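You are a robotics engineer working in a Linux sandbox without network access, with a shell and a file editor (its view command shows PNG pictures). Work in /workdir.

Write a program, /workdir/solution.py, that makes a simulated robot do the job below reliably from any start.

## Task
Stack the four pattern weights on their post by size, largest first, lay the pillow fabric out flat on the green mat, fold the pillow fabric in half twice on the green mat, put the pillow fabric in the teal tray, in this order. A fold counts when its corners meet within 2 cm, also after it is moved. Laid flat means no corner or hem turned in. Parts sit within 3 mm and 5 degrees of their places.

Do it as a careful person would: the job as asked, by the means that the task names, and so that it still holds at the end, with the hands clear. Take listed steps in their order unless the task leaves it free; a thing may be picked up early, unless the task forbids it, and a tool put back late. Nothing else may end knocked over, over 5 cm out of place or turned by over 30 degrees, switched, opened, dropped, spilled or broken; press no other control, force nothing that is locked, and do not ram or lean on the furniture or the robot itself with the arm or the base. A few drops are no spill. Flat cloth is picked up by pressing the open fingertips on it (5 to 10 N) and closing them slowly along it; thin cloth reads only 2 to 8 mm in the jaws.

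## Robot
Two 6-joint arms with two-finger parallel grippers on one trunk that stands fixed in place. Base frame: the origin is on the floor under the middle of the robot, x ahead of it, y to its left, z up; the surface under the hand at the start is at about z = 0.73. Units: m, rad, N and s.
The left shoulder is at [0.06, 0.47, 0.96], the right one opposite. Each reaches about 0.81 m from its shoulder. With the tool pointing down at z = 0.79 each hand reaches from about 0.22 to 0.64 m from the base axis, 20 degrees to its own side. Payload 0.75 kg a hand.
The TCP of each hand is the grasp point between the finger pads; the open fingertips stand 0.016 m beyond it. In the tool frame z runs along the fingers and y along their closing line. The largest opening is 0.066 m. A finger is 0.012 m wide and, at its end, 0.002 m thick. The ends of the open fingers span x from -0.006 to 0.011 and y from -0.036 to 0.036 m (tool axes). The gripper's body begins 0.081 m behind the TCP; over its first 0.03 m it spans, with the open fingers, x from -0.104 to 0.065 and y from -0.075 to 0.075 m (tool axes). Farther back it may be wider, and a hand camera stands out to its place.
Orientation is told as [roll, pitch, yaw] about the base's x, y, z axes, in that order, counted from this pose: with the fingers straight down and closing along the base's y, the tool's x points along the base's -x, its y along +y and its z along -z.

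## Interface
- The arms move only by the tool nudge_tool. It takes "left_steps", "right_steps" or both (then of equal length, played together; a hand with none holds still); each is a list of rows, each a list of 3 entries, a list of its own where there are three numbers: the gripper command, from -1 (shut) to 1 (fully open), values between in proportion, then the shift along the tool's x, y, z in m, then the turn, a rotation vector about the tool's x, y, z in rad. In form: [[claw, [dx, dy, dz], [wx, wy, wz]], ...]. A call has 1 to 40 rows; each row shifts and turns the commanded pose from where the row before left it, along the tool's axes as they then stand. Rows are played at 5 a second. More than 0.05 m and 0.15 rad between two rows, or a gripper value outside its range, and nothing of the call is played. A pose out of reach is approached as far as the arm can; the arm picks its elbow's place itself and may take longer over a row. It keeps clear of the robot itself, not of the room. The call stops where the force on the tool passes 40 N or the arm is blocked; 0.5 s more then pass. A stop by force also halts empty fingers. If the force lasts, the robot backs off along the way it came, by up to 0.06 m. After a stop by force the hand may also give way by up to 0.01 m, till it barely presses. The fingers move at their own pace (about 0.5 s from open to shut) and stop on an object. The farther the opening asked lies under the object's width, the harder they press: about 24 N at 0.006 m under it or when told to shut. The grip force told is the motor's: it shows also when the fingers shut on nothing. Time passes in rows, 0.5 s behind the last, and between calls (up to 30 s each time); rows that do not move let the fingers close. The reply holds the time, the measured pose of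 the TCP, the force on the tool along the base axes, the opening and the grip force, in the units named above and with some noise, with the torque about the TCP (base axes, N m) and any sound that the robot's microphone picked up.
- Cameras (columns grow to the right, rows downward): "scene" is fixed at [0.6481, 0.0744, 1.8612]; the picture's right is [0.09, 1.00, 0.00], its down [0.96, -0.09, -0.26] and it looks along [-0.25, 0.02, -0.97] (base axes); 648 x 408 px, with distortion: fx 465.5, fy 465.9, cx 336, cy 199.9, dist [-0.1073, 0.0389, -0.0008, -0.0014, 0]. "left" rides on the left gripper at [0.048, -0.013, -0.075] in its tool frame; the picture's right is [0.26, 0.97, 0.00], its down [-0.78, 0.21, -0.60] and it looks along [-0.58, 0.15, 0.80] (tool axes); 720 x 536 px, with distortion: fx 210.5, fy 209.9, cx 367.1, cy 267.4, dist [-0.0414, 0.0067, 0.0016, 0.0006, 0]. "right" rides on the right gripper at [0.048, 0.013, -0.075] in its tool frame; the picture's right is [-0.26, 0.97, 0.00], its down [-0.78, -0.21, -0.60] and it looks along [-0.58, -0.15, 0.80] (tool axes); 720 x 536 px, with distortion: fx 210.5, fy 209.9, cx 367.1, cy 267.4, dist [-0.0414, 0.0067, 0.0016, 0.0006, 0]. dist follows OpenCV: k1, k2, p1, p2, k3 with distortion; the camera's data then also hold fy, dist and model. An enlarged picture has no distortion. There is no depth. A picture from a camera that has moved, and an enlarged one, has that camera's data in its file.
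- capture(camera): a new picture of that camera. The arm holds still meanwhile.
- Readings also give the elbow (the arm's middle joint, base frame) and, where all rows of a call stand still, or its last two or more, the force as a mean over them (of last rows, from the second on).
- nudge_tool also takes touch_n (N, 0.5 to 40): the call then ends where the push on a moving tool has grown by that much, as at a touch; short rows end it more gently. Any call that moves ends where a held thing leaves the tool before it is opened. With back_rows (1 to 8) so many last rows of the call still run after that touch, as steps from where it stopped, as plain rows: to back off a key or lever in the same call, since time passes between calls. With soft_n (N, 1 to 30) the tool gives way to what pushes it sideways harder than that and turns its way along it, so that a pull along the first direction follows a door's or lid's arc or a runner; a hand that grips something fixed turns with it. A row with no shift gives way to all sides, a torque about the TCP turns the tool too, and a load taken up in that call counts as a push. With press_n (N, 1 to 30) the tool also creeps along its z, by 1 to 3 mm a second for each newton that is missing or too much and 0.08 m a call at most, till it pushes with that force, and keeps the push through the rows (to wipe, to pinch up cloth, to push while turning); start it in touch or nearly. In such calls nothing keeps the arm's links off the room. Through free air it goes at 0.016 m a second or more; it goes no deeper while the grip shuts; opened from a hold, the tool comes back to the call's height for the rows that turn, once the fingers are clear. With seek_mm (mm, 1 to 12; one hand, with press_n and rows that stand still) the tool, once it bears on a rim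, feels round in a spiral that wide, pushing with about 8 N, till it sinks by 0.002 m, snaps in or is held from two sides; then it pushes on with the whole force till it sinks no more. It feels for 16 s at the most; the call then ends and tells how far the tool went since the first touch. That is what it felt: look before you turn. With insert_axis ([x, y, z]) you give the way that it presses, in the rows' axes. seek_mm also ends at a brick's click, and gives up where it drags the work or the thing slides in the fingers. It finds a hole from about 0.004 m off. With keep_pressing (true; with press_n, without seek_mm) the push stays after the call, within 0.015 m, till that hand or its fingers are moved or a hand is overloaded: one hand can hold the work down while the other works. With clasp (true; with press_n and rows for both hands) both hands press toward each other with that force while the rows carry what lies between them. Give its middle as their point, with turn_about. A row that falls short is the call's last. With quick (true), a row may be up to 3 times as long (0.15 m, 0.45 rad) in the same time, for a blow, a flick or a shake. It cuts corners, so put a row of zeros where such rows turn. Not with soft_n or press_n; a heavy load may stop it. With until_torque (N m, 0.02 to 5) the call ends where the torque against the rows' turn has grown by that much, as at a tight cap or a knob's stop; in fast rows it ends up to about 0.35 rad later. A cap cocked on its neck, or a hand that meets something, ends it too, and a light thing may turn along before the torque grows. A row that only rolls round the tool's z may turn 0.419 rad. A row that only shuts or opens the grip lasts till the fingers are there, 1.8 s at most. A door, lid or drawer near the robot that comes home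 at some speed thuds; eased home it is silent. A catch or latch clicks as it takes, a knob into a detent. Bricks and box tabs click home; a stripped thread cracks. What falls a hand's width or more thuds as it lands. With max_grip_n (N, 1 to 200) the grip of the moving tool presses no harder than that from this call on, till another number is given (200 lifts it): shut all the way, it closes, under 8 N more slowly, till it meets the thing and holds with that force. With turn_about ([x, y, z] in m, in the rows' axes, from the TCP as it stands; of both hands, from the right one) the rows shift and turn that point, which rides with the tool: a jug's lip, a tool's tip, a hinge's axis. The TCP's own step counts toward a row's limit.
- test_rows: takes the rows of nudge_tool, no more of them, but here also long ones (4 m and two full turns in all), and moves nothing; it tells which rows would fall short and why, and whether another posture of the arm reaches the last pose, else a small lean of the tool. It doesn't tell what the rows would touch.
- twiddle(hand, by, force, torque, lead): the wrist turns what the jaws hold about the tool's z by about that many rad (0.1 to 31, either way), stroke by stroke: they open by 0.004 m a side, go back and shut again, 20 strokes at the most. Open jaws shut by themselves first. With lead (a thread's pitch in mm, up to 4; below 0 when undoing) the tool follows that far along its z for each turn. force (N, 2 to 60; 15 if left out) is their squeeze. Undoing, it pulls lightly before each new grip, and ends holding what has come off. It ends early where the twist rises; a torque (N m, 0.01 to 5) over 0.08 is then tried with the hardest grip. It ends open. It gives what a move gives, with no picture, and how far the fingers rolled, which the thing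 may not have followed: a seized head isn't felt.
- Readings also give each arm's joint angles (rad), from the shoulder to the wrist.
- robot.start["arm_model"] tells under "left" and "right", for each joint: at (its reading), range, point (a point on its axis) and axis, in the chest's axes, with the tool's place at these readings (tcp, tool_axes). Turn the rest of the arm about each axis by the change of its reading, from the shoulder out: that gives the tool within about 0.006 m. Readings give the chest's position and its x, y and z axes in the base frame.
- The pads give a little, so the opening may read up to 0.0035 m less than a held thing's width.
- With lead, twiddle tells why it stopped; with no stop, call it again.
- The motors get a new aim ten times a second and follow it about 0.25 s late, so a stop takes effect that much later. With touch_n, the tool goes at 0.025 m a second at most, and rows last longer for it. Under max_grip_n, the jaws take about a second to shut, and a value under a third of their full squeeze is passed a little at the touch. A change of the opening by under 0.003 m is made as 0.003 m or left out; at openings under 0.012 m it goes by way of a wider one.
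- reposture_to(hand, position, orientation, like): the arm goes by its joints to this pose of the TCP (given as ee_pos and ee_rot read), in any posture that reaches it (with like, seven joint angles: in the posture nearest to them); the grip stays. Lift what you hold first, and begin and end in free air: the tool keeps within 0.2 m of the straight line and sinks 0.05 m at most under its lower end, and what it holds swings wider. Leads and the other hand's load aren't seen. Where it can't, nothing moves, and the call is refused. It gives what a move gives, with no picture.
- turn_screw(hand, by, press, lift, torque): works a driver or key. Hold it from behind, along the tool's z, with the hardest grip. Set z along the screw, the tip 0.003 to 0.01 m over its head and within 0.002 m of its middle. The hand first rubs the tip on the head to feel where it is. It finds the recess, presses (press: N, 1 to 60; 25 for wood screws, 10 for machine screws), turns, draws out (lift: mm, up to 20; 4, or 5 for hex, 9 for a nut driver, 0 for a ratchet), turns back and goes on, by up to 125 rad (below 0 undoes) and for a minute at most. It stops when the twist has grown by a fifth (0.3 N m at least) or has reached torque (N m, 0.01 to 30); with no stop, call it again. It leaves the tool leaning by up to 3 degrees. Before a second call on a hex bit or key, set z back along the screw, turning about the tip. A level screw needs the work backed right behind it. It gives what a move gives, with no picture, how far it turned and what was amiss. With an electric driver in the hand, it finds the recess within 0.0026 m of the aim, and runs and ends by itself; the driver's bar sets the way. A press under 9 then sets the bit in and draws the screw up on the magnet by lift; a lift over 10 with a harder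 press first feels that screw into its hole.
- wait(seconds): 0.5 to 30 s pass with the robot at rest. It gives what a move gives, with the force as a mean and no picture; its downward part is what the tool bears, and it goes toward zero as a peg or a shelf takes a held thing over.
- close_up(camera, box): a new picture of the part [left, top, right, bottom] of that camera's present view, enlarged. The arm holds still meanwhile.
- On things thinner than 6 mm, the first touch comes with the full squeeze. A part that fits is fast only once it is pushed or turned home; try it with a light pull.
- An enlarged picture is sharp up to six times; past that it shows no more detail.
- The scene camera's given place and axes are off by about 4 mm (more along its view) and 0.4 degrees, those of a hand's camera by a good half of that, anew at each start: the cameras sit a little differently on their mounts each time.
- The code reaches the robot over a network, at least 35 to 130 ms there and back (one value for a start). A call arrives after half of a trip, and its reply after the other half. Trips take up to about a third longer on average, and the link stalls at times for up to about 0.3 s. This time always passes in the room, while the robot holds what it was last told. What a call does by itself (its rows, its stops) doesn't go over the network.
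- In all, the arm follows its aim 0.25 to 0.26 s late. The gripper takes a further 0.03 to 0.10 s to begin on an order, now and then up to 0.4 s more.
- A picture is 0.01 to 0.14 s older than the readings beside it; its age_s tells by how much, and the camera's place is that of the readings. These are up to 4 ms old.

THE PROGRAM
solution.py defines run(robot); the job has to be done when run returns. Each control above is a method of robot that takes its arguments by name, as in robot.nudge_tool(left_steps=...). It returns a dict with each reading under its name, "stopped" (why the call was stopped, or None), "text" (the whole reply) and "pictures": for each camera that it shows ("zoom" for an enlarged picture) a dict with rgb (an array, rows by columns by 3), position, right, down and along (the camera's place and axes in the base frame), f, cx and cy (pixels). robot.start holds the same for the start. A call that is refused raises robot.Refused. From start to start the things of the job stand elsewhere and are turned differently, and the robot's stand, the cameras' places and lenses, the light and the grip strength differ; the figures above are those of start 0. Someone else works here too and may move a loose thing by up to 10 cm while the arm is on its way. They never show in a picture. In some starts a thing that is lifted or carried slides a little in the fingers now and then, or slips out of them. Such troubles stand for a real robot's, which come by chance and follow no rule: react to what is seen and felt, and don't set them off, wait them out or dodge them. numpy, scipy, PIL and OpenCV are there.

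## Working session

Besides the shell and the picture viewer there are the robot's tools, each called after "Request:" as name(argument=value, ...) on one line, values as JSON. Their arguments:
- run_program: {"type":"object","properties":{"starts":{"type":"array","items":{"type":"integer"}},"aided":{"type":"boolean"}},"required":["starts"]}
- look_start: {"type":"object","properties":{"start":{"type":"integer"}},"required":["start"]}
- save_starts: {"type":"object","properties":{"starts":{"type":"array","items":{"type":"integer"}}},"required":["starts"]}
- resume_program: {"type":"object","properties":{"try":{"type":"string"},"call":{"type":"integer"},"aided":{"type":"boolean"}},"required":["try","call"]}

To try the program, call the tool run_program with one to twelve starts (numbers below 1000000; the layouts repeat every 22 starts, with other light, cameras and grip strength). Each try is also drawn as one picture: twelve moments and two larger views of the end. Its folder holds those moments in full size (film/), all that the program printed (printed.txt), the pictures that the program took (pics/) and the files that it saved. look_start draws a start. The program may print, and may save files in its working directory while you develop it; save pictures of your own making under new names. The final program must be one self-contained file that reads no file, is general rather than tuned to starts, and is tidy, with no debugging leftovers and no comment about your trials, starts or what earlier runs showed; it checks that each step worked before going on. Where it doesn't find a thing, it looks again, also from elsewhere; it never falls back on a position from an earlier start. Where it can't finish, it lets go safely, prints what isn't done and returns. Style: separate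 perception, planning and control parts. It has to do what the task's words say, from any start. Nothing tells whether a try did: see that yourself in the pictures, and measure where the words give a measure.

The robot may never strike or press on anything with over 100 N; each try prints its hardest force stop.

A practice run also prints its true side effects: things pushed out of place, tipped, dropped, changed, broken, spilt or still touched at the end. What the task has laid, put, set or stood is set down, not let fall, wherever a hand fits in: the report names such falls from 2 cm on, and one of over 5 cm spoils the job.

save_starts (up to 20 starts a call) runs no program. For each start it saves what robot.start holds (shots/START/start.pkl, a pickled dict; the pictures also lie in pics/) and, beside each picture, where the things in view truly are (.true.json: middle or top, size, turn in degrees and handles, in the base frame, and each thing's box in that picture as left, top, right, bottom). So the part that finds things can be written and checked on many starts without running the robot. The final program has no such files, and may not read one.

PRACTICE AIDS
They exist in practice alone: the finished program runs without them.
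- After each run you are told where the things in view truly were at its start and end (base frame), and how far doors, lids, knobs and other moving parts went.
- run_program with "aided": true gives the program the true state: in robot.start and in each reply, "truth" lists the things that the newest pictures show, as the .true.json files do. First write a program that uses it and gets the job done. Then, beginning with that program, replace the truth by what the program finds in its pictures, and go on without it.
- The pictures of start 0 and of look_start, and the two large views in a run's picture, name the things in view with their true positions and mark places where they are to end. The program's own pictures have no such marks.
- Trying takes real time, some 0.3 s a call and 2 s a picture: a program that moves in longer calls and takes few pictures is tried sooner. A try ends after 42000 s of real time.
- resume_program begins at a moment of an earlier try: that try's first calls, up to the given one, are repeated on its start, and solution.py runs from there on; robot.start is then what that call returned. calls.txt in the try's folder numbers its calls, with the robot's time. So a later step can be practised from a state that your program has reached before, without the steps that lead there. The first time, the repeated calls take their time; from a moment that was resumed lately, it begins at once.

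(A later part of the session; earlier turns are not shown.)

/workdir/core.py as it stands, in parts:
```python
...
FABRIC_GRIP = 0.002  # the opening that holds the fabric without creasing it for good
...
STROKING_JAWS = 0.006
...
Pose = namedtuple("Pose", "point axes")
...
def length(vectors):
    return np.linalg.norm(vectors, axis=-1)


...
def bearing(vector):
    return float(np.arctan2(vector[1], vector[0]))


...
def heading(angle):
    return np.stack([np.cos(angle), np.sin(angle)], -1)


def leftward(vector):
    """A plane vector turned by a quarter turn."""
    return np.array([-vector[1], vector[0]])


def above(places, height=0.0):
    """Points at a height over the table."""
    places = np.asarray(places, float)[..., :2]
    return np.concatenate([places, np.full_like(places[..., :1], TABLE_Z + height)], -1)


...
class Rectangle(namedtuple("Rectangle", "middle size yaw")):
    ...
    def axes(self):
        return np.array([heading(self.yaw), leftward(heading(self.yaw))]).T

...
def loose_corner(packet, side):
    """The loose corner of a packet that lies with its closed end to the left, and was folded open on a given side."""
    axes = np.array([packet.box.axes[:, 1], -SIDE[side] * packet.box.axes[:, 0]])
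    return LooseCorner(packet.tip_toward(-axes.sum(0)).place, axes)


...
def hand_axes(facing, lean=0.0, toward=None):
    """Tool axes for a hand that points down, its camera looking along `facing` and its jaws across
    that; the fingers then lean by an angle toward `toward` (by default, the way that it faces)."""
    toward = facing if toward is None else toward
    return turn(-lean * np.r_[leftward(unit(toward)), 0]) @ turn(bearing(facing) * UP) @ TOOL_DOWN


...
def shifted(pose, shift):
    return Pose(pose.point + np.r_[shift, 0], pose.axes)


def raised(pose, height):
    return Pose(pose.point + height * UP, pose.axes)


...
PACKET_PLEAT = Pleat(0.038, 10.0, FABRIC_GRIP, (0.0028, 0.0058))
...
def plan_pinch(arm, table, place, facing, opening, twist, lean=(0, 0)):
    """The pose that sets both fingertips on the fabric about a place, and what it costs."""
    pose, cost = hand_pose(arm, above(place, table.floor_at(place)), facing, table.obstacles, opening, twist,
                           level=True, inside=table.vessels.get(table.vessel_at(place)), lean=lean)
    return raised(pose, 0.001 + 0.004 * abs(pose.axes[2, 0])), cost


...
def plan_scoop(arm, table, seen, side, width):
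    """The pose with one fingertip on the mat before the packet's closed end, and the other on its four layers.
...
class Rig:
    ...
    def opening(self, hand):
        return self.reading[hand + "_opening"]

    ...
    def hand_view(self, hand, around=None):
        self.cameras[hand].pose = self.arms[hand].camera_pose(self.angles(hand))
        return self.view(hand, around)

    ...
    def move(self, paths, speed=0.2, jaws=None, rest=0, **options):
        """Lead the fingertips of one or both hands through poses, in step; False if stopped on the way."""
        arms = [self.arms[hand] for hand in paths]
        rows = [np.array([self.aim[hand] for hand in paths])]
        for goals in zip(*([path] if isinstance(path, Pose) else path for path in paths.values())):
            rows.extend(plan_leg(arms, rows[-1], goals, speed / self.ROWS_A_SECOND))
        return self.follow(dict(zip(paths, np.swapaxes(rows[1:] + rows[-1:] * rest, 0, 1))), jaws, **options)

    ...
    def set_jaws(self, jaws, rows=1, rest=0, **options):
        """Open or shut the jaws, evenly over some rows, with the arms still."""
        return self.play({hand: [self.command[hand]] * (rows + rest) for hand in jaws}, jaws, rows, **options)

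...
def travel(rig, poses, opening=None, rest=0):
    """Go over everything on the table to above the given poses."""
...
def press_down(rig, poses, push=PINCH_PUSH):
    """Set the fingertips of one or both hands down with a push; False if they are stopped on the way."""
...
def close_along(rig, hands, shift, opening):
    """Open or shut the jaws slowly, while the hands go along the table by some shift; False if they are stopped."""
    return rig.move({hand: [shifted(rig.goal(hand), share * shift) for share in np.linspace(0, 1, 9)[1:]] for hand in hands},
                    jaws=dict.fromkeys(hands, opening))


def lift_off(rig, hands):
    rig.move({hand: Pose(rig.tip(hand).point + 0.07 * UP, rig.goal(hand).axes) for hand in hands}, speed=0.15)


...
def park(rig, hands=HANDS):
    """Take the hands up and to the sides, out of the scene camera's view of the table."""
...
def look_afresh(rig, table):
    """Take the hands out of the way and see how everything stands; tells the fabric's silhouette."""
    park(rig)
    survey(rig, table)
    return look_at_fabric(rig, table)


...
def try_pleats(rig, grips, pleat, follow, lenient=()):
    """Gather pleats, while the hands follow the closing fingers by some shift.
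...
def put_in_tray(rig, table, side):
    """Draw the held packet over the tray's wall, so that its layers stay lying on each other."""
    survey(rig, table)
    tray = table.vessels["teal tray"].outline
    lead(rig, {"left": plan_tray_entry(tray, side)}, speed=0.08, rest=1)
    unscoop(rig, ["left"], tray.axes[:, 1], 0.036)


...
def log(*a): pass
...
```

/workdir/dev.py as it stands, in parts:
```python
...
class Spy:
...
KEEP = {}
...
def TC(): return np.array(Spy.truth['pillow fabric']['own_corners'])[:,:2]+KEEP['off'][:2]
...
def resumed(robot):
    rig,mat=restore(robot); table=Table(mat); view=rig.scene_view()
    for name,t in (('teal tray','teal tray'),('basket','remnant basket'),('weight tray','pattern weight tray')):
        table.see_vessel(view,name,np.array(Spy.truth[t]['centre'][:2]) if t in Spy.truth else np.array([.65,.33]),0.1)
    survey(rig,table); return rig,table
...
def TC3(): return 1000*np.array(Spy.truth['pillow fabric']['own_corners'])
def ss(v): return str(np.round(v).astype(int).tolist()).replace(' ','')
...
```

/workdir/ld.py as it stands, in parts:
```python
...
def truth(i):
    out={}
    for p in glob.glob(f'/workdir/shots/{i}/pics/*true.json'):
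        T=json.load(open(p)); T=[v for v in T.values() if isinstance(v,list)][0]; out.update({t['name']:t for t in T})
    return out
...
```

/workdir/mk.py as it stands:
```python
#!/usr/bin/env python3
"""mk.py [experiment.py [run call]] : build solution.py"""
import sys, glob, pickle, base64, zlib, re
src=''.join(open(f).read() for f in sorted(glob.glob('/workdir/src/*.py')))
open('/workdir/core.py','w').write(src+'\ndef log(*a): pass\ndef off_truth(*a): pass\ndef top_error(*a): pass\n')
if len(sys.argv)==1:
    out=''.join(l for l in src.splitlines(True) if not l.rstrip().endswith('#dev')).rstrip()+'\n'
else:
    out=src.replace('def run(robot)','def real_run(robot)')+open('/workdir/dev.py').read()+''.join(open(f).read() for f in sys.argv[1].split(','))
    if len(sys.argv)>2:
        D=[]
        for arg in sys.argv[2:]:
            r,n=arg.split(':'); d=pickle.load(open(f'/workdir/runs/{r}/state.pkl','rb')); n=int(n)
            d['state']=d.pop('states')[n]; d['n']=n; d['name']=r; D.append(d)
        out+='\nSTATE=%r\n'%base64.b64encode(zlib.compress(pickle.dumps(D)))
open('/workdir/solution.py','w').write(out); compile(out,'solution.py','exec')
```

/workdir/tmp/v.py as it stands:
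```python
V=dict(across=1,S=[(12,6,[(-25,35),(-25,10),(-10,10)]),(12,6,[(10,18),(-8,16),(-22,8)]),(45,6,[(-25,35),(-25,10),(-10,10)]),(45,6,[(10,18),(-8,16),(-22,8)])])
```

View /workdir/tmp/a.png

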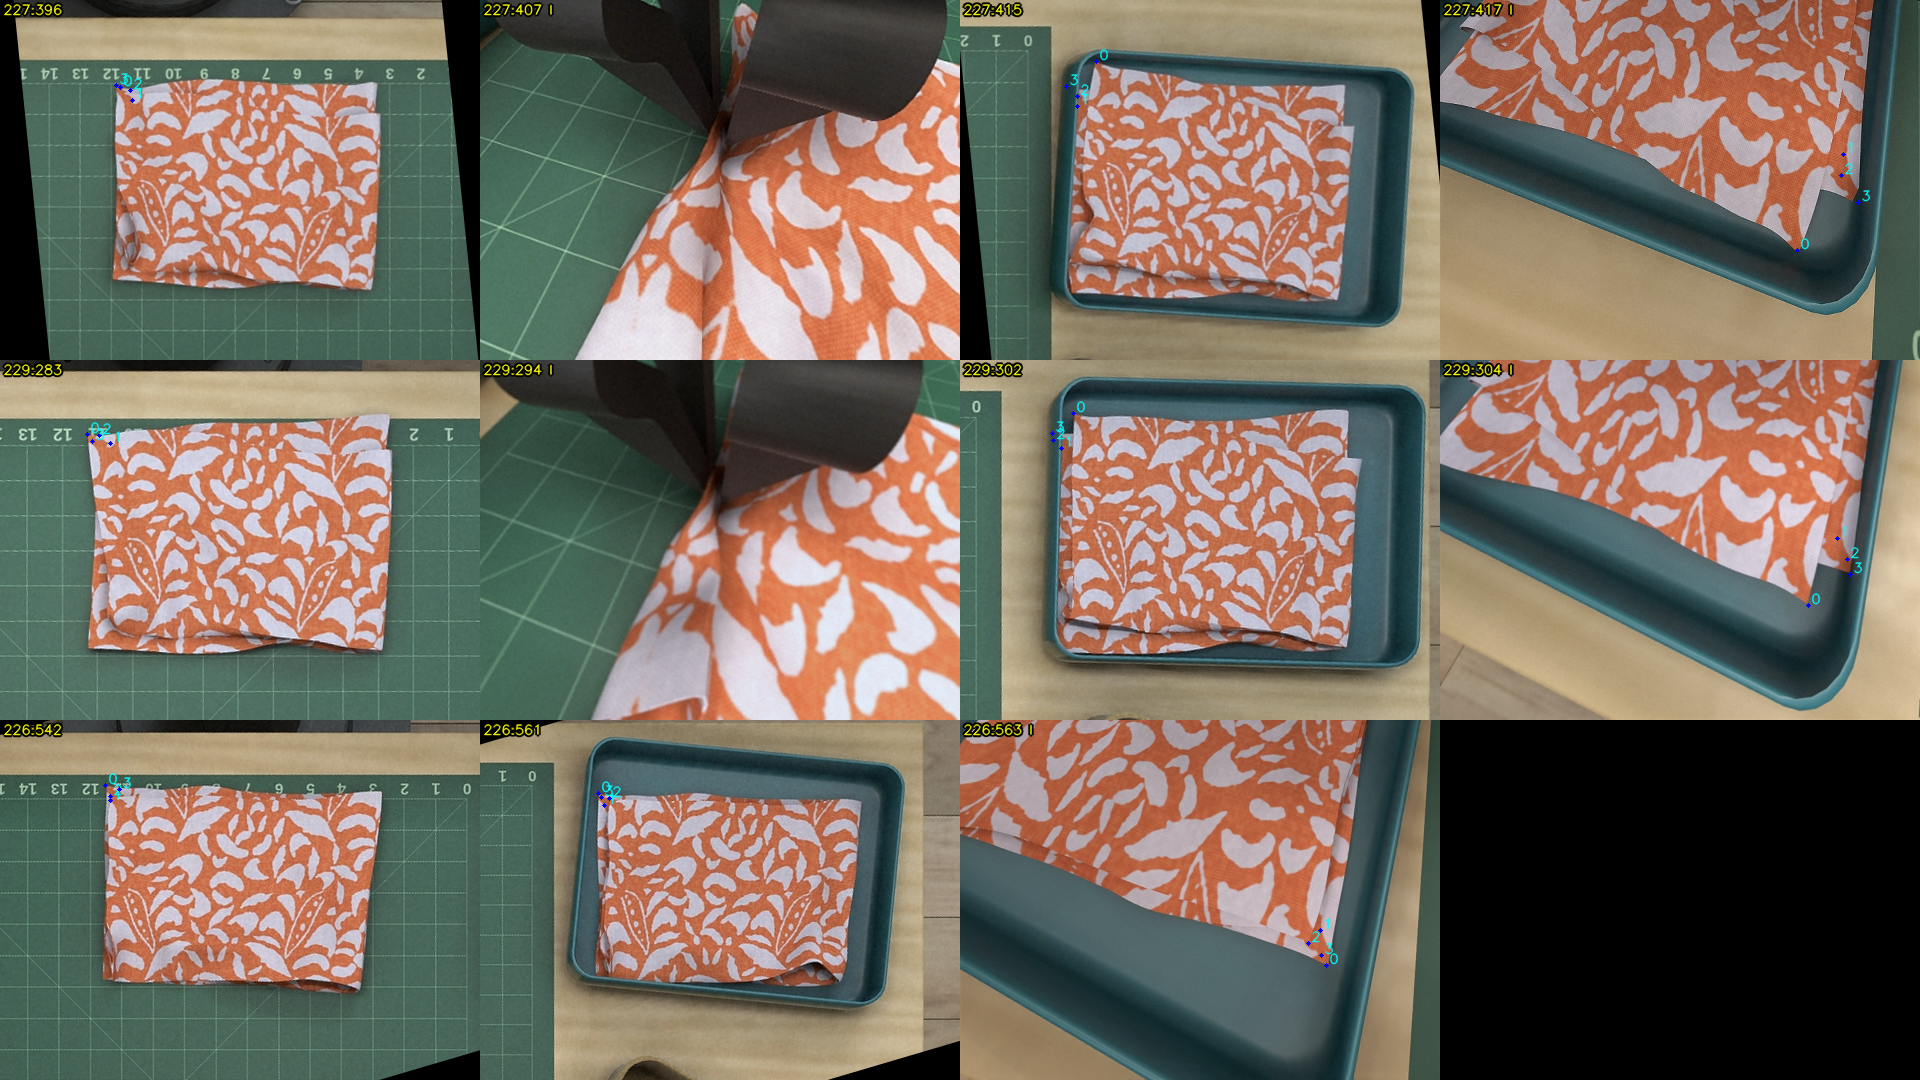

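```bash
cd /workdir && for s in 220 224 228 230 222 225; do echo "== $s"; awk '/NOTE MISHAP|NOTE DONE|NOTE in /{f=1} f' runs/164_start$s/log.txt | grep -E "NOTE|force on" | grep -vE "NOTE (ruck|fit|gap|size|FOLD)" | sed -E 's/^\[([0-9]+) ([0-9]+)s [0-9]+r\] (NOTE )?/\2:/' | cut -c1-48 | tr '\n' '|' | cut -c1-2300; echo; done
```

```text
== 220
361:MISHAP the packet's corners do not lie open |391:tip [254,459,380,33][14,-4,-1]|391:23|410:448 l3:36 r1:20 r c0:3|451:dis 60 c1:43 c3:15|471:tip [18,358,351,225][42,-27,-41]|471:83|481:tip [10,377,371,234][41,-60,-44]|481:-89|491:tip [13,349,349,230][-22,-98,-52]|491:-88|501:tip [10,368,364,236][44,-25,-45]|501:88|524:394 l0:18 r2:42 l c1:4|558:dis 0 c2:1 c3:4|570:xooo 8 8|570:rub 0 True|589:xooo 11 6|594:rise 0 11 c1z12|594:rise 1 2 c2z1|600:rise 2 9 c3z12|600:rise 3 -1 c0z1|615:ironed 0 c1z17|629:ironed 2 c3z9|632:xooo 10 14|632:rub 0 True|652:xooo 14 8|657:rise 0 4 c1z6|657:rise 1 1 c2z1|663:rise 2 5 c3z9|663:rise 3 -1 c0z1|666:relay 1|700:dis 60 c1:8 c0:2|714:xooo 5 28|714:rub 0 True|732:xooo 12 29|737:rise 0 8 c1z10|737:rise 1 6 c2z10|743:rise 2 10 c3z12|743:rise 3 -1 c0z1|760:ironed 0 c1z16|781:ironed 2 c3z9|786:xoxo 9 30|786:rub 0 True|805:xooo 13 29|810:rise 0 3 c1z5|810:rise 1 6 c2z10|816:rise 2 5 c3z9|816:rise 3 -1 c0z1|834:ironed 1 c2z7|837:xooo 13 13|837:rub 0 True|856:xooo 10 6|856:relay 1|893:dis 60 c1:3 c0:3|905:xooo 9 29|905:rub 0 True|924:xooo 13 24|930:rise 0 9 c1z11|930:rise 1 1 c2z5|936:rise 2 7 c3z11|936:rise 3 -1 c0z1|956:ironed 0 c1z22|970:ironed 2 c3z12|974:xooo 10 22|974:rub 0 True|993:xooo 15 13|998:rise 0 9 c1z11|998:rise 1 1 c2z5|1004:rise 2 7 c3z12|1004:rise 3 -1 c0z1|1020:ironed 0 c1z26|1035:ironed 2 c3z12|1038:xooo 9 21|1038:rub 0 True|1057:xooo 13 19|1057:FAILED time|

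== 224
476:in 6|516:tip [74,329,408,210][2,4,3]|516:19|535:393 l0:93 r2:23 r None|557:tip [444,247,12,360][8,18,-6]|557:-62|566:tip [458,259,5,379][-43,4,-2]|566:-32|584:444 l0:33 r2:22 r c3:1|615:dis 89 c1:47 c0:2|627:xxoo 12 16|627:relay -1|659:dis 84 c1:47 c0:1|671:oxoo 9 19|671:relay -1|703:dis 84 c1:43 c0:2|714:oxoo 9 20|714:relay -1|747:dis 77 c1:35 c0:1|759:oxoo 6 22|759:relay 1|797:dis 0 c2:2 c3:1|811:oxoo 5 13|811:relay -1|846:dis 89 c1:47 c0:1|858:oxoo 10 16|886:tip [231,419,351,20][-41,-28,10]|886:38|895:tip [210,424,359,25][38,-31,1]|895:37|918:410 l3:38 r1:39 r c0:1|957:dis 60 c1:58 c3:3|976:tip [21,362,317,195][171,29,-45]|976:30|996:401 l0:22 r1:91 r c3:2|1028:dis 88 c1:49 c0:3|1034:FAILED time|

== 228
454:in 6|472:in 7|510:tip [33,324,338,44][110,42,-5]|510:85|520:tip [26,308,324,29][-22,-5,-2]|520:-48|529:tip [33,320,336,41][119,18,-9]|529:-90|539:tip [59,315,331,66][-2,13,1]|539:-87|557:tip [33,318,336,40][7,9,-1]|557:-79|575:319 l3:85 r1:20 r c3:83|608:dis 163 c1:113 c0:9|629:tip [-8,319,341,-17][11,-5,3]|629:-52|638:tip [-27,327,342,-4][11,0,7]|638:-49|646:tip [-23,332,350,28][5,6,-1]|646:46|664:338 l0:39 r2:29 l c1:43|699:dis 340 c2:3 c1:128|720:tip [-8,318,339,-20][-3,-5,2]|720:84|729:tip [23,343,364,17][-10,9,1]|729:-82|739:tip [-8,315,338,-24][3,-6,1]|739:-70|749:tip [-25,336,348,-6][-5,-7,1]|749:86|766:331 l0:30 r1:13 l c1:9|799:dis 176 c1:54 c0:37|820:tip [380,4,24,353][103,104,-18]|820:-84|829:tip [367,-1,4,360][-18,92,-41]|829:-63|840:tip [378,3,22,348][-34,75,-18]|840:-85|850:tip [382,1,14,357][-53,83,-26]|850:-90|867:390 l3:91 r1:5 r c0:35|904:dis 90 c1:57 c0:3|909:MISHAP the fabric shows no long hem|953:tip [4,388,414,75][-4,-3,0]|953:-85|963:tip [37,371,396,84][-3,-8,0]|963:-83|973:tip [8,389,414,79][-26,-11,9]|973:-84|983:tip [31,376,401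,84][-4,-8,2]|983:-84|1000:tip [5,390,416,78][-37,0,9]|1000:-79|1020:391 l0:60 r2:51 r c0:45|1056:dis 208 c1:2 c0:30|1062:FAILED time|

== 230
450:MISHAP the jaws get no clean hold of all lay|498:tip [91,380,400,88][-10,15,2]|498:-88|508:tip [79,377,373,85][-45,4,1]|508:-86|519:tip [89,384,401,88][62,31,1]|519:-90|529:tip [77,373,369,81]None|541:tip [60,389,392,55][74,43,-4]|541:-89|566:tip [92,391,397,93][1,15,1]|566:-89|585:378 l0:77 r2:74 r c3:15|620:dis 386 c0:3 c0:90|640:tip [353,61,36,339][1,11,9]|640:-37|650:tip [372,64,49,361][-10,-3,8]|650:44|659:tip [352,58,35,339][-11,-1,2]|659:18|681:339 l0:20 r2:54 r c3:19|714:dis 81 c1:31 c0:1|735:tip [160,406,357,3][11,21,-3]|735:-40|744:tip [162,402,355,8][-12,27,-5]|744:89|753:tip [174,412,367,3][16,4,-3]|753:-86|763:tip [171,403,358,14][10,33,-4]|763:86|787:387 l3:35 r1:25 l c2:1|821:dis 30 c1:15 c0:1|834:oxox 8 -8|834:relay 1|873:dis 60 c2:3 c3:2|888:oxox 10 15|888:rub 1 False|892:oxox 10 15|892:rub 3 False|896:oxox 9 15|901:rise 0 -1 c2z1|901:rise 1 4 c1z1|909:rise 2 5 c0z7|909:rise 3 9 c3z1|926:ironed 3 c3z1|930:oxox 9 22|930:rub 1 False|934:oxox 9 22|934:rub 3 False|938:oxox 8 22|943:rise 0 -1 c2z1|943:rise 1 4 c1z1|950:rise 2 6 c0z8|950:rise 3 -1 c3z1|954:relay -1|985:dis 32 c1:17 c0:1|996:oxox 12 7|996:rub 1 True|1017:oxoo 14 8|1017:FAILED time|

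== 222
194:MISHAP the fabric's corners do not meet|225:tip [235,188,182,195][-4,4,0]|225:88|235:tip [233,202,194,175][8,-5,7]|235:-42|246:tip [238,192,188,193][-2,3,1]|246:-36|269:217 l0:17 r1:115 l c2:2|304:dis 317 c2:128 c3:127|324:tip [13,355,482,205][-1,6,3]|324:-84|334:tip [-1,358,492,218][-10,-1,15]|334:25|353:460 l0:17 r2:37 r None|377:tip [440,201,36,371][25,46,3]|377:56|386:tip [445,210,24,371][69,48,5]|386:-35|413:tip [447,201,36,374][-12,31,6]|413:51|431:425 l0:51 r2:36 r c3:13|463:dis 60 c1:13 c0:0|479:oxoo 16 19|479:rub 1 True|499:oxoo 24 18|504:rise 0 -1 c2z1|504:rise 1 6 c1z6|510:rise 2 9 c0z12|510:rise 3 -4 c3z1|525:ironed 2 c0z1|529:oxoo 15 28|529:rub 1 True|548:oxoo 26 19|553:rise 0 -2 c2z1|553:rise 1 2 c1z4|560:rise 2 0 c0z1|560:rise 3 -5 c3z1|562:relay -1|600:dis 0 c1:3 c0:3|612:oooo 6 4|612:stretch 1 3|627:oooo 9 13|627:stretch 0 2|643:oooo 7 7|649:rise 0 -1 c2z1|649:rise 1 1 c1z1|655:rise 2 0 c0z1|655:rise 3 -1 c3z1|658:FLAT 658 -1.0|658:P |663:axis 0.83 -1 0.0|663:axis 0.85 -2 0.0|687:ends [[0.98, 17.0, 10.0], [0.99, 9.0, 10.0]]|704:right 0-3[13,-3,-6]1-2[8,-4,0]|708:depth 22|715:near [-8,4,0]|719:ease left 23.3|728:end [519,2]|734:[-32,2,35] [-38,1,10]|736:[-37,24,45] [-55,12,12]|739:[2,3,10] [-32,4,15]|754:beyond [[-1,2],[-1,0],[1,-1]] [[-2,-2],[9,3]|865:MISHAP the fabric's corners do not meet|898:tip [316,96,86,304][2,7,0]|898:89|908:tip [307,104,91,300][167,-8,-3]|908:37|919:tip [320,99,79,312][-4,7,1]|919:88|929:tip [318,105,92,306][-2,10,0]|929:-86|952:297 l0:24 r1:84 l c2:29|984:dis 127 c1:44 c3:125|1005:tip [442,187,18,355][-5,3,1]|1005:51|1014:tip [443,207,18,346][0,3,0]|1014:-42|1023:tip [443,189,20,354][4,2,0]|1023:51|1041:423 l0:27 r2:27 r c3:13|1073:dis 85 c1:37 c0:2|1085:xxox 13 -1|1085:FAILED time|

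== 225
587:in 5|608:in 4|632:in 6|639:MISHAP the fabric's corners have parted in t|672:tip [47,316,331,59][110,68,-1]|672:-82|682:tip [86,291,309,93][-65,63,-2]|682:-88|693:tip [53,315,332,63][122,47,-6]|693:89|703:tip [48,308,320,55][3,-2,1]|703:41|721:296 l3:96 r1:18 r c3:141|753:dis 395 c3:82 c3:4|775:tip [361,4,8,358][-107,44,-36]|775:32|784:tip [372,1,5,368][-109,50,-32]|784:28|802:384 l3:87 r1:16 r c3:65|818:   >> nudge_tool ['stopped in row 1 (left ha|818:STOP stopped in row 1 (left hand): the force|838:dis 365 c3:57 c0:67|860:tip [378,4,8,374][64,54,-30]|860:-85|870:tip [354,-6,-9,352][59,-31,-27]|870:85|881:tip [376,2,6,373][112,29,-34]|881:-88|892:tip [355,-7,-10,351][69,-18,-28]|892:84|911:370 l3:37 r1:18 r c0:3|948:dis 217 c3:1 c0:46|969:tip [17,370,490,245][15,-4,0]|969:-50|979:tip [18,372,484,245][5,-3,0]|979:-36|998:470 l0:22 r2:24 l c1:2|1030:dis 0 c2:1 c3:2|1042:oooo 9 20|1042:stretch 0 2|1059:oooo 11 22|1064:rise 0 -2 c1z2|1064:rise 1 -2 c2z1|1070:rise 2 0 c3z1|1070:rise 3 2 c0z3|1073:FLAT 1073 1.0|1073:P |1078:axis 0.82 2 0.04|1078:axis 0.84 -2 0.0|1103:ends [[0.99, 9.0, 11.0], [0.98, 16.0, 10.0]|1120:left 0-3[-4,1,-1]1-2[-11,0,0]|1123:depth 23|1131:near [-4,1,-1]|1142:end [507,1]|1148:[-41,0,32] [-50,-7,18]|1150:[-40,-34,39] [-48,-11,15]|1153:[-12,-11,23] [-48,-7,12]|1169:beyond [[-1,1],[0,-1],[3,-3]] [[56,10],[10,|1197:MISHAP the packet's corners do not lie open|1200:FAILED time|
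```

```bash
cd /workdir && sed -n 1,149p src/75_fabric.py; sed -n 78,130p src/40_fabric_plan.py
```

```text
def look_at_fabric(rig, table):
    """The fabric's silhouette, from an enlarged picture of wherever it lies."""
    for _ in range(3):
        extent = fabric_extent(rig.scene_view())
        if extent is not None:
            top = TopView(rig.scene_view(above(extent.grown(0.05).corners)), extent.middle,
                          length(extent.size) / 2 + 0.05, 0.001, table.floor_at(extent.middle) + 0.003)
            for patch in fabric_patches(top):
                fab(); log('   seen', round(top.area(patch), 4), Silhouette(top, patch).box)  #dev
                return Silhouette(top, patch)
    raise Mishap("the fabric is not to be seen")


def look_afresh(rig, table):
    """Take the hands out of the way and see how everything stands; tells the fabric's silhouette."""
    park(rig)
    survey(rig, table)
    return look_at_fabric(rig, table)


def take_tip(rig, table, hand, tip, bite, later):
    """Pinch a tip of the fabric after a close look at it; its middle line is to run in another direction later.

    Tells the grip."""
    arm, swing = rig.arms[hand], wrapped(bearing(later) - bearing(tip.inward))
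    pose, cost = plan_bite(arm, table, tip, bite, swing)
    if cost > 10:
        raise Mishap("a tip of the fabric is out of reach")
    if not travel(rig, {hand: pose}, bite.opening):
        raise Mishap("a hand was stopped on its way")
    if table.vessel_at(tip.place) == "basket":
        return gather(rig, hand, pose)
    tip = tip_near(rig.hand_view(hand), tip)
    closer, cost = plan_bite(arm, table, tip, bite, swing)
    log('closer', (1000 * (closer.point - pose.point)).round(), round(cost, 2))  #dev
    return grip_on(tip, pinch(rig, hand, closer if cost < 10 else pose))


def span_of(rig):
    return float(length(rig.goal("left").point - rig.goal("right").point))


def hang_from(rig, hand, place):
    """Lift the fabric clear of everything by one hand, and bring it over a place."""
    arm, start = rig.arms[hand], rig.goal(hand)
    rig.move({hand: [reaching(arm, np.maximum(start.point, above(start.point, 0.15)), facing_of(start)),
                     reaching(arm, above(arm.within(start.point, 0.58), 0.56)),
                     reaching(arm, above(arm.within(place, 0.7), 0.55))]}, speed=0.24, rest=2)


def set_down(rig, table):
    """Lay whatever fabric the hands hold on the mat, and let go of it."""
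    hands = [hand for hand in HANDS if rig.jaws[hand] <= FABRIC_GRIP]
    if len(hands) == 2:
        stations = [held_across(table.mat, -0.05, np.clip(span_of(rig), 0.22, 0.34), height) for height in (0.2, 0.02)]
        rig.move(plan_carry(rig.arms, table, {hand: facing_of(rig.goal(hand)) for hand in HANDS}, stations))
    elif hands:
        hand, = hands
        park(rig, [OTHER[hand]])
        hang_from(rig, hand, np.array([0.42, -0.15 * SIDE[hand]]))
        stations = [above(rig.goal(hand).point, 0.42)]
        stations += [above(table.mat.place((-0.05, SIDE[hand] * way)), height) for way, height in ((0.1, 0.1), (0.12, 0.02))]
        rig.move({hand: [reaching(rig.arms[hand], point) for point in stations]})
    if hands:
        let_go(rig, hands, 0.05)


def hold_out(rig, table, spot, grips, way, stations):
    """Carry the held edge of the fabric through stations, as it is to be laid down going ahead (1) or back (-1)."""
    ahead, across = spot.axes.T
    facings = {hand: heading(bearing(-way * ahead - SIDE[hand] * across) + grips[hand].skew) for hand in HANDS}
    carry(rig, table, facings, [held_across(spot, *station) for station in stations], 0.15, rest=2)
    fab()  #dev


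def sight_hanging_tip(rig, hand, twist):
    """Turn the hanging fabric, bring its lowest tip to the height of a level hand, and find it; None if it is gone."""
    arm, holder = rig.arms[hand], rig.arms[OTHER[hand]]
    top = rig.goal(OTHER[hand]).point
    region = Rectangle(top[:2], np.full(2, 0.22), bearing(arm.outward(top)))
    rig.move({hand: side_pose(arm, above(top, 0.28), 0.2)}, jaws={hand: FULL_OPENING})
    tip = hanging_tip([rig.hand_view(hand)], region._replace(size=region.size * [0, 1]), (0.01, 0.42))
    if tip is None:
        return None
    rise = min(TABLE_Z + 0.15 - tip.point[2], TABLE_Z + 0.63 - top[2])
    height = tip.point[2] + rise - TABLE_Z
    facing = heading(bearing(holder.outward(top)) + twist)
    rig.move({OTHER[hand]: reaching(holder, top + rise * UP, facing)}, rest=2)
    views = []
    for aside in (-0.13, 0.22, 0.03):
        rig.move({hand: side_pose(arm, above(top, height + 0.05), 0.15, SIDE[hand] * aside)}, rest=1)
        views.append(rig.hand_view(hand, np.concatenate([above(region.grown(-0.03).corners, height + way)
                                                         for way in (-0.05, 0.04)])))
    return hanging_tip(views, region, (max(height - 0.06, 0.08), height + 0.05))


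def take_hanging_corner(rig, hand):
    """Take the lowest corner of the fabric that hangs from the other hand, once it is turned edgeways
    to the jaws. Tells the way from grip to grip."""
    arm, holder, twist = rig.arms[hand], OTHER[hand], 0.0
    clear = side_pose(arm, above(rig.goal(holder).point, 0.28), 0.2)
    rig.swing(hand, clear)
    for tolerance in (0.55, 0.65, 0.9, 1.6, 1.6, 1.6):
        tip = sight_hanging_tip(rig, hand, twist)
        log('NOTE tip', tip_error(rig, hand, tip and tip.point))  #dev
        if tip is None:
            twist = wrapped(2 * (twist + 0.7)) / 2
            continue
        askew = wrapped(2 * (tip.plane - bearing(arm.outward(tip.point)))) / 2
        log('NOTE', round(np.degrees(askew)))  #dev
        twist = wrapped(2 * (twist - askew)) / 2 if abs(twist - askew) > 2.2 else twist - askew
        if abs(askew) > tolerance:
            continue
        grip = tip.point + HANGING_GRIP.offset[0] * UP
        rig.move({hand: [side_pose(arm, grip, back) for back in (0.09, 0.03)]})
        rig.hand_view(hand)  #dev
        rig.steer(hand, side_pose(arm, grip, -0.016))
        rig.set_jaws({hand: AIR_GRIP}, rows=3)
        log('PINCHED', hand, rig.opening(hand))  #dev
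        if rig.opening(hand) > AIR_GRIP + 0.0003:
            chord, grip = span_of(rig), grip + 0.05 * UP
            aslant = grip + (chord - 0.04) * unit([0, SIDE[holder], 1])
            rig.move({hand: side_pose(arm, grip), holder: reaching(rig.arms[holder], aslant, facing_of(rig.goal(holder)))})
            rig.swing(hand, side_pose(arm, grip + 0.02 * UP, lean=0.4))
            return chord
        rig.set_jaws({hand: FULL_OPENING})
        rig.move({hand: side_pose(arm, grip, 0.12)})
    rig.swing(hand, side_pose(arm, clear.point, lean=0.3))
    raise Mishap("no corner of the fabric hangs free")


def trail_next_corner(rig, table, spot, keepers, chord):
    """Trail the fabric away from the robot, and let go with a hand that can then take a better corner.

    Tells that hand and the corner, or None for a hidden one."""
    hand, span = OTHER[keepers[0]], np.clip(chord - 0.012, 0.24, 0.44)
    grips = {keepers[0]: HANGING_GRIP, hand: Grip(None, bearing(facing_of(rig.goal(hand))) + SIDE[hand] * np.pi / 2)}
    lane = Rectangle(np.array([0.3, spot.middle[1] / 2]), None, 0.0)
    hold_out(rig, table, lane, grips, 0, [(0.12, span - 0.01, 0.4), (0.0, span, 0.4)])
    hold_out(rig, table, lane, grips, 0, [(0.0, span, 0.37), (0.31, span, 0.09)])
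    keeper, corner = next_corner(rig.arms, table, look_at_fabric(rig, table), {hand: rig.goal(hand).point for hand in HANDS}, keepers)
    log('NOTE', round(1000 * chord), held_corners(rig), keeper[0], corner and which_corner(corner))  #dev
    hand = OTHER[keeper]
    carry(rig, table, {hand: facing_of(rig.goal(hand))}, [{hand: above(rig.goal(hand).point, 0.04)}])
    let_go(rig, [hand], 0.04)
    park(rig, [hand])
    return hand, corner


def plan_heap_grip(arms, table, seen, tried):
    """The hand and the place on its rim by which to lift a heap of fabric, away from places tried in vain.

    In the basket the fingers have most room at the middle of a side. Fabric that lies folded is taken well inside
    its rim, where the fingertips meet the uppermost layer alone."""
    tips = seen.corners() + seen.tips()
    if table.vessel_at(seen.middle) == "basket":
        floor = table.vessels["basket"].outline.grown(-0.012)
        tips = [Tip(floor.place(side * floor.size / 2 + aside * leftward(side)), -floor.axes @ side, np.pi + 3 * abs(aside))
                for side, aside in product(heading(np.arange(4) * np.pi / 2), (-0.035, -0.012, 0.012, 0.035))]
    elif seen.is_folded():
        tips = [Tip(seen.middle - 0.04 * inward, inward, np.pi / 2) for inward in heading(np.arange(8) * np.pi / 4)]

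    def cost(option):
        hand, tip = option
        return (0.03 * plan_bite(arms[hand], table, tip, HEAP_BITE)[1] + 0.5 * abs(tip.angle - np.pi / 2)
                + 2 * abs(table.mat.local(tip.place)[1]) + 0.8 * tip.place[0]
                + 0.2 * sum(length(tip.place - place) < 0.015 for place in tried))

    return min(product(HANDS, tips), key=cost)


def crowding(table, spot):
    """By how much the flat fabric on a spot would come too near to what stands around."""
    rim = np.linspace(spot.corners, np.roll(spot.corners, 1, axis=0), 16)
    return max(0.015 - clearance(table.obstacles, above(rim)).min(), 0)


def plan_spot(table):
    """Where the flat fabric is to lie: on the mat, near the robot, and clear of what stands around."""
    mat, tall = table.mat, [thing for thing in table.obstacles if thing.height > 0.02]

    def cost(spot):
        elbow_room = clearance(tall, above(spot.corners))
        return (30 * crowding(table, spot) + 30 * max(0.015 - mat.depth(spot.corners).min(), 0)
                + 30 * np.sum(np.maximum(0.09 - elbow_room, 0) ** 2) + abs(spot.middle[0] - 0.46) + 3 * spot.yaw ** 2
                + 0.5 * abs(mat.local(spot.middle)[1]))

    return min((Rectangle(mat.place((x, y)), FABRIC_SIZE, mat.yaw + yaw) for x, y, yaw in product(
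        np.arange(-0.04, 0.041, 0.01), np.arange(-0.05, 0.051, 0.005), np.arange(-0.2, 0.21, 0.04))), key=cost)


def next_corner(arms, table, seen, points, keepers):
    """Once the fabric has been trailed away from the robot by two points, of which the keepers' are corners: the hand
    that is to keep its corner, at best the last one, and the corner that shares a long hem with that, or None if it is hidden."""
    def chord(keeper, tip):
        return length(above(tip.place) - points[keeper])

    options = [(keeper, tip) for keeper, tip in product(keepers, seen.tips())
               if tip.angle < 2.1 and tip.place[0] < seen.rim[:, 0].min() + 0.08
               and max(0.29, chord(OTHER[keeper], tip) - 0.02) < chord(keeper, tip) < 0.45
               and plan_bite(arms[OTHER[keeper]], table, tip, hem_bite(OTHER[keeper], -1))[1] < 10]
    return min(options, key=lambda option: abs(chord(*option) - HEM_SPAN - 0.03) + 0.05 * (option[0] != keepers[-1]),
```

```bash
cd /workdir && cat e82.py | head -30; cat v.sh; sed -n 28,58p src/40_fabric_plan.py; grep -n "def loose_corner" -A70 src/20_fabric_view.py | head -150
```

```text
def rel(rig,h,corner,tag):
    rig.hand_view(h); C=TC3(); (c2,c1),(c3,_),(c0,_)=KEEP['rel']; Q=np.c_[(C[:,:2]-C[c2,:2])@corner.axes.T,C[:,2]-730]
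    log('NOTE',tag,'0'+ss(Q[c0]),'3'+ss(Q[c3]),'1'+ss(Q[c1]),'at'+ss((C[c2,:2]-1000*corner.place+1000*KEEP['off'][:2])@corner.axes.T),round(1000*Spy.truth['pillow fabric']['top_z']-730))
def roll(rig,table,seen,h,lat,w,path):
    corner=loose_corner(seen,'right'); along,inward=corner.axes; floor=table.floor_at(seen.middle)
    tip=seen.tip_toward(0.6*along-inward).place; end=seen.nearest(tip+0.01*along+lat/1000*inward)
    poses=[Pose(above(tip+(lat/1000)*inward+((end-tip)@along+s/1000)*along,floor+z/1000),hand_axes(along*V.get('face',-1))) for s,z in path]
    if V.get('across'): poses=[p._replace(axes=hand_axes(-leftward(along))) for p in poses]
    travel(rig,{h:poses[0]},w/1000); rig.move({h:raised(poses[0],0.015)},speed=0.1,rest=1); miss=rig.miss(h); rel(rig,h,corner,'before')
    for p in poses: rig.move({h:Pose(p.point+miss,p.axes)},speed=0.04); rel(rig,h,corner,ss(1000*(rig.tip(h).point-p.point)))
    lift_off(rig,[h]); rel(rig,h,corner,'end')
def main(robot):
    rig,table=resumed(robot); seen=look_afresh(rig,table)
    for v in V['S']: log('NOTE',str(v).replace(' ','')); roll(rig,table,seen,'left',*v); seen=look_afresh(rig,table)
    print(*[l for l in open('log.txt') if 'NOTE' in l],sep='')
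#!/bin/bash
# v.sh experiment 'variant' run:call...
e=$1; echo "V=$2" > tmp/v.py; shift; shift; ./mk.py $e,tmp/v.py "$@"
def plan_pinch(arm, table, place, facing, opening, twist, lean=(0, 0)):
    """The pose that sets both fingertips on the fabric about a place, and what it costs."""
    pose, cost = hand_pose(arm, above(place, table.floor_at(place)), facing, table.obstacles, opening, twist,
                           level=True, inside=table.vessels.get(table.vessel_at(place)), lean=lean)
    return raised(pose, 0.001 + 0.004 * abs(pose.axes[2, 0])), cost


def plan_bite(arm, table, tip, bite, swing=0.0):
    """The pose in which to pinch a tip that will then be turned by some angle, and what it costs."""
    edges = heading(bearing(tip.inward) + np.array([-np.pi / 4, np.pi / 4]))
    outward = bearing(arm.outward(tip.place))
    facing = heading(outward + min((wrapped(bearing(tip.inward) + bite.slant + half - outward) for half in (0, np.pi)),
                                   key=lambda twist: max(1.3 * abs(twist), abs(twist + swing))))
    for freedom in (1.5, 0.2):
        place = tip.place + (bite.margin + bite.opening / 2 * np.abs(edges @ leftward(facing))) @ edges
        pose, cost = plan_pinch(arm, table, place, facing, bite.opening, freedom)
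        facing = facing_of(pose)
    return pose, cost


def grip_on(corner, pose):
    return Grip(np.array([corner.inward, leftward(corner.inward)]) @ (pose.point[:2] - corner.place),
                bearing(facing_of(pose)) - bearing(corner.inward))


def plan_release(arm, table, grip, corner):
    """The pose in which a hand has a held corner in a given place."""
    place = corner.place + grip.offset @ [corner.inward, leftward(corner.inward)]
    return plan_pinch(arm, table, place, heading(bearing(corner.inward) + grip.skew), PLEAT_WIDTH, 0.8)[0]


222:def loose_corner(packet, side):
223-    """The loose corner of a packet that lies with its closed end to the left, and was folded open on a given side."""
224-    axes = np.array([packet.box.axes[:, 1], -SIDE[side] * packet.box.axes[:, 0]])
225-    return LooseCorner(packet.tip_toward(-axes.sum(0)).place, axes)
226-
227-
228-def outermost_corners(rim, corner):
229-    """The corners that stand out at a packet's loose corner, from the one farthest along to the one farthest across."""
230-    rim = rim[length(rim - corner.place) < 0.035]
231-    return rim[np.argmin(rim @ corner.axes.T @ [[1, 1, 0.35], [0.35, 1, 1]], axis=0)]
232-
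233-
234-def corners_in(view, corner, floor):
235-    """The outermost corners as a close picture shows them; None if it does not."""
236-    top = TopView(view, corner.place, 0.06, 0.0005, floor + 0.003)
237-    for patch in fabric_patches(top)[:1]:
238-        return above(outermost_corners(top.outline(patch), corner), floor + 0.001)
239-    return None
240-
241-
242-def print_place(view, corner, figure, first, last):
243-    """Find the rows of a flat corner's figure between two distances from its short hem on a packet. Tells how well
244-    they fit, how many millimetres along and across the loose corner they put their own, and how they are turned."""
245-    def fit(yaw):
246-        places = corner.place + millimetres(np.mgrid[first - 20:last + 34, -16:84]) @ corner.axes @ turn(yaw * UP)[:2, :2]
247-        score, along, across = best_match(print_of(view.sample(above(places, 0.008))), figure[first:last, 4:])
248-        return score, along - 20, across - 20, yaw
249-
250-    return max(map(fit, np.linspace(-0.2, 0.2, 9)))
251-
252-
253-def uppermost_corner(views, corner, figure):
254-    """The corner of a packet's uppermost layer, found by laying the print of a flat corner on it; None if it does not show."""
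255-    def surface(along, across, yaw, height, sag, curl, flap):
256-        """The points of a corner, by the millimetre, that sags and then curls up toward its short hem, most at its tip."""
257-        rows, columns = grid = np.mgrid[:60, :36]
258-        slopes = (np.interp(rows, [19, 25, 41, 47], [curl, sag, sag, 0.0])
259-                  + flap * np.interp(rows, [19, 25], [1, 0]) * np.interp(columns, [0, 24], [1, 0]))
260-        short, rise = (np.cumsum(part[::-1], axis=0)[::-1] for part in (1 - np.cos(slopes), np.sin(slopes)))
261-        places = millimetres(grid + np.array([along + short, across + 0 * short])) @ corner.axes @ turn(yaw * UP)[:2, :2]
262-        return above(corner.place + places) + 0.001 * (height + rise[..., None]) * UP
263-
264-    def misfit(shape):
265-        shown = [print_of(view.sample(surface(*shape))) for view in views]
266-        return -np.mean([np.corrcoef(seen[part].ravel(), figure[part].ravel())[0, 1]
267-                         for seen, part in product(shown, (np.s_[2:16, 2:18], np.s_[2:25, 2:36], np.s_[2:60, 2:36]))])
268-
269-    nearer, farther = (print_place(views[0], corner, figure, first, first + 40)[0] for first in (45, 85))
270-    log('NOTE ruck', round(nearer, 2), round(farther, 2))  #dev
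271-    if nearer < 0.7 or farther < 0.56:  # the layer is rucked or turned back, and the next one shows in its place
272-        return None
273-    flat = print_place(views[0], corner, figure, 26, 76)[1:]
274-    first = np.array(min((flat + rest for rest in product((4, 8, 12, 16), (-0.4, -0.1, 0.2), np.arange(-0.5, 1.3, 0.25), (0,))),
275-                         key=misfit))
276-    simplex = np.vstack([first, first + np.diag([1.5, 1.5, 0.04, 2, 0.15, 0.15, 0.2])])
277-    fit = minimize(misfit, first, method="Nelder-Mead", options=dict(initial_simplex=simplex, xatol=0.01))
278-    log('NOTE fit', round(-fit.fun, 2), fit.x[3:].round(1))  #dev
279-    return surface(*fit.x)[0, 0] if fit.fun < -0.78 else None
280-
281-
282-def fabric_extent(view):
283-    """A rectangle around the fabric, wherever it is on the table; None if it is not to be seen."""
284-    top = TopView(view, WORK_AREA.middle, 0.75, 0.002, 0.02)
285-    patches = [patch for patch in fabric_patches(top)
286-               if top.area(patch) > 0.004 and WORK_AREA.depth(top.places[patch].mean(0)) > 0]
287-    return Rectangle.around(top.outline(patches[0])) if patches else None
288-
289-
290-# The lowest point of hanging fabric, and the bearing along which the fabric lies flat just above it.
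291-HangingTip = namedtuple("HangingTip", "point plane")
292-
```

```bash
cd /workdir && cat > e83.py <<'EOF'
def rel(rig,h,corner,tag):
    rig.hand_view(h); C=TC3(); (c2,c1),(c3,_),(c0,_)=KEEP['rel']; Q=np.c_[(C[:,:2]-C[c2,:2])@corner.axes.T,C[:,2]-730]
    log('NOTE',tag,int(length(C[:,None]-C[None]).max()),'0'+ss(Q[c0]),'3'+ss(Q[c3]),'1'+ss(Q[c1]),'at'+ss((C[c2,:2]-1000*corner.place+1000*KEEP['off'][:2])@corner.axes.T),round(1000*Spy.truth['pillow fabric']['top_z']-730))
    return Q[[c0,c1,c2,c3],:2]/1000
def scoop(rig,table,side,pin,width=0.038,thick=0.0058):
    seen=look_afresh(rig,table); corner=loose_corner(seen,side); along=corner.axes[0]
    grips={'left':plan_scoop(rig.arms['left'],table,seen,side,width)}
    pins={'right':Pose(above(corner.place+np.array(pin)@corner.axes,0.003),hand_axes(-leftward(along),0.45,along))} if pin else {}
    travel(rig,{**grips,**pins},width) if not pin else (rig.set_jaws({'right':STROKING_JAWS,'left':width}),travel(rig,{**grips,**pins}))
    rel(rig,'left',corner,'before')
    if pin: press_down(rig,pins,9.0)
    failed=try_pleats(rig,grips,PACKET_PLEAT._replace(width=width,thickness=(0.0028,thick)),-width/2*seen.box.axes[:,1])
    rel(rig,'left',corner,'failed' if failed else 'pinched')
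    if pin: lift_off(rig,['right']); park(rig,['right']); rel(rig,'left',corner,'unpinned')
    return not failed
def transfer(rig,table,side,pin,thick=0.0058):
    for w in (0.038,0.041,0.035,0.044):
        if scoop(rig,table,side,pin,w,thick): break
    put_in_tray(rig,table,side); seen=look_afresh(rig,table); rel(rig,'left',loose_corner(seen,side),'TRAY')
def nudge(rig,table,side,layer,inset,yaw,width,lift,gain,goal=None,h='left'):
    seen=look_afresh(rig,table); corner=loose_corner(seen,side); Q=rel(rig,h,corner,'before'); (c2,c1),(c3,_),(c0,_)=KEEP['rel']
    place=TC()[{0:c0,3:c3}[layer]]+np.array(inset)/1000@corner.axes
    shift=gain*((Q[3] if layer==0 else Q[1]/2)-Q[layer] if goal is None else np.array(goal)/1000)@corner.axes
    pose,cost=plan_pinch(rig.arms[h],table,place,heading(bearing(-leftward(corner.axes[0]))+yaw),width/1000,0.2); log('NOTE cost',round(cost,2),ss(1000*shift@corner.axes.T))
    travel(rig,{h:pose},width/1000); press_down(rig,{h:pose},V.get('push',4.5)); close_along(rig,[h],np.zeros(2),V.get('grip',FABRIC_GRIP))
    rig.move({h:raised(pose,lift/1000)},speed=0.05,rest=1); rel(rig,h,corner,'held %.1f'%(1000*rig.opening(h)))
    rig.move({h:raised(shifted(pose,shift),lift/1000)},speed=0.04,rest=1); rel(rig,h,corner,'moved')
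    press_down(rig,{h:shifted(pose,shift)},V.get('push',4.5)); close_along(rig,[h],np.zeros(2),width/1000); lift_off(rig,[h]); rel(rig,h,corner,'END')
def main(robot):
    rig,table=resumed(robot)
    for name,*a in V['S']: log('NOTE',name,str(a).replace(' ','')); globals()[name](rig,table,'right',*a)
    print(*[l for l in open('log.txt') if 'NOTE' in l or 'PINCHED' in l or 'STOP' in l],sep='')
EOF
grep -n "def hand_axes" -A10 src/*.py; ./v.sh e83.py "dict(S=[('transfer',(0.06,0.03)),('nudge',0,(50,40),0.0,30,15,1.0),('nudge',0,(50,40),0.0,30,15,1.0,(10,-10)),('nudge',0,(50,40),1.57,30,15,1.0)])" 164_start227:400
```

```text
src/30_arm.py:131:def hand_axes(facing, lean=0.0, toward=None):
src/30_arm.py-132-    """Tool axes for a hand that points down, its camera looking along `facing` and its jaws across
src/30_arm.py-133-    that; the fingers then lean by an angle toward `toward` (by default, the way that it faces)."""
src/30_arm.py-134-    toward = facing if toward is None else toward
src/30_arm.py-135-    return turn(-lean * np.r_[leftward(unit(toward)), 0]) @ turn(bearing(facing) * UP) @ TOOL_DOWN
src/30_arm.py-136-
src/30_arm.py-137-
```

Request:
resume_program(try="164_start227", call=400, aided=true)

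```text
start 227: the program ran to its end; ended at 802 s after 113 calls; force stops 0; side effects: none; picture: runs/167_start227/film.png
truly, at the start (base frame, m): weight post middle [0.573, -0.366, 0.772], turned 131.0 degrees; large pattern weight middle [0.403, -0.447, 0.744], turned -94.0 degrees; medium pattern weight middle [0.324, -0.37, 0.744], turned 111.0 degrees; small pattern weight middle [0.325, -0.443, 0.744], turned 1.0 degrees; tiny pattern weight middle [0.408, -0.371, 0.744], turned -94.0 degrees; pillow fabric middle [0.65, 0.318, 0.753], its own corners [[0.746, 0.395, 0.745], [0.574, 0.422, 0.739], [0.54, 0.251, 0.739], [0.741, 0.222, 0.747]], 27% lying open; green mat top [0.475, -0.025, 0.73], turned 90.0 degrees; fabric tray top [0.394, 0.366, 0.734], turned -94.0 degrees; pattern weight tray middle [0.358, -0.414, 0.736], turned -94.0 degrees; teal tray middle [0.394, 0.366, 0.75], turned -94.0 degrees
truly, at the end (base frame, m): weight post middle [0.573, -0.366, 0.772], turned 131.0 degrees; large pattern weight middle [0.403, -0.447, 0.744], turned -94.0 degrees; medium pattern weight middle [0.324, -0.37, 0.744], turned 111.0 degrees; small pattern weight middle [0.325, -0.443, 0.744], turned 1.0 degrees; tiny pattern weight middle [0.408, -0.371, 0.744], turned -94.0 degrees; pillow fabric middle [0.406, 0.379, 0.738], its own corners [[0.32, 0.279, 0.739], [0.336, 0.28, 0.735], [0.327, 0.283, 0.735], [0.321, 0.277, 0.737]], 27% lying open; green mat top [0.475, -0.025, 0.73], turned 90.0 degrees; fabric tray top [0.394, 0.366, 0.734], turned -94.0 degrees; teal tray middle [0.394, 0.366, 0.75], turned -94.0 degrees; remnant basket middle [0.65, 0.315, 0.76], turned -100.0 degrees; pattern weight tray middle [0.358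, -0.414, 0.736], turned -94.0 degrees
[402 0s 1507r] NOTE transfer [(0.06,0.03)]
[409 658s 1516r] NOTE before 17 0[-8,-2,2] 3[-11,-4,1] 1[2,8,0] at[10,1] 27
[415 667s 1539r] STOP stopped in row 5 (left hand): the held thing left the tool; the commanded pose is now the measured one
[417 670s 1552r] PINCHED left 0.0104
[423 675s 1577r] NOTE failed 18 0[-9,-2,3] 3[-12,-4,1] 1[2,8,0] at[13,1] 27
[427 681s 1582r] NOTE unpinned 19 0[-8,-2,2] 3[-11,-4,1] 1[3,9,0] at[11,0] 27
[435 691s 1590r] NOTE before 19 0[-8,-2,2] 3[-11,-4,1] 1[3,9,0] at[10,1] 27
[442 703s 1631r] PINCHED left 0.004
[444 703s 1634r] NOTE pinched 19 0[-8,-3,3] 3[-11,-5,2] 1[3,8,1] at[17,3] 30
[447 708s 1650r] NOTE unpinned 19 0[-8,-4,2] 3[-11,-6,1] 1[2,8,0] at[17,2] 31
[456 722s 1706r] NOTE TRAY 16 0[-2,-7,5] 3[-5,-6,5] 1[-1,9,5] at[4,6] 33
[456 722s 1706r] NOTE nudge [0,(50,40),0.0,30,15,1.0]
[461 725s 1712r] NOTE before 16 0[-2,-7,5] 3[-5,-6,5] 1[-1,9,5] at[4,6] 33
[461 725s 1712r] NOTE cost 0.0 [-3,1]
[468 742s 1776r] NOTE held 2.0 16 0[-4,-7,6] 3[-6,-5,5] 1[-2,9,5] at[5,9] 29
[470 744s 1778r] NOTE moved 16 0[-4,-7,6] 3[-6,-5,5] 1[-2,9,5] at[5,9] 29
[475 749s 1812r] NOTE END 16 0[-3,-8,8] 3[-6,-6,7] 1[-1,8,5] at[5,8] 29
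[475 749s 1812r] NOTE nudge [0,(50,40),0.0,30,15,1.0,(10,-10)]
[480 752s 1818r] NOTE before 16 0[-3,-8,8] 3[-6,-7,7] 1[-1,8,5] at[5,6] 29
[480 752s 1818r] NOTE cost 0.0 [10,-10]
[487 769s 1884r] NOTE held 2.0 17 0[-4,-8,7] 3[-7,-5,6] 1[-2,9,5] at[3,10] 29
[489 770s 1886r] NOTE moved 17 0[-4,-8,7] 3[-7,-5,6] 1[-2,9,5] at[3,10] 29
[494 776s 1916r] NOTE END 17 0[-3,-8,7] 3[-6,-6,6] 1[-1,9,5] at[2,11] 29
[494 776s 1916r] NOTE nudge [0,(50,40),1.57,30,15,1.0]
[499 779s 1922r] NOTE before 17 0[-3,-8,7] 3[-5,-6,6] 1[-1,9,5] at[5,6] 29
[499 779s 1922r] NOTE cost 0.0 [-3,2]
[506 795s 1954r] NOTE held 2.0 15 0[-3,-7,9] 3[-5,-6,7] 1[-1,8,5] at[5,10] 29
[508 796s 1955r] NOTE moved 15 0[-3,-7,9] 3[-5,-6,7] 1[-1,8,5] at[5,10] 29
[513 802s 1978r] NOTE END 16 0[-4,-7,9] 3[-6,-6,7] 1[-2,9,5] at[5,8] 30
```

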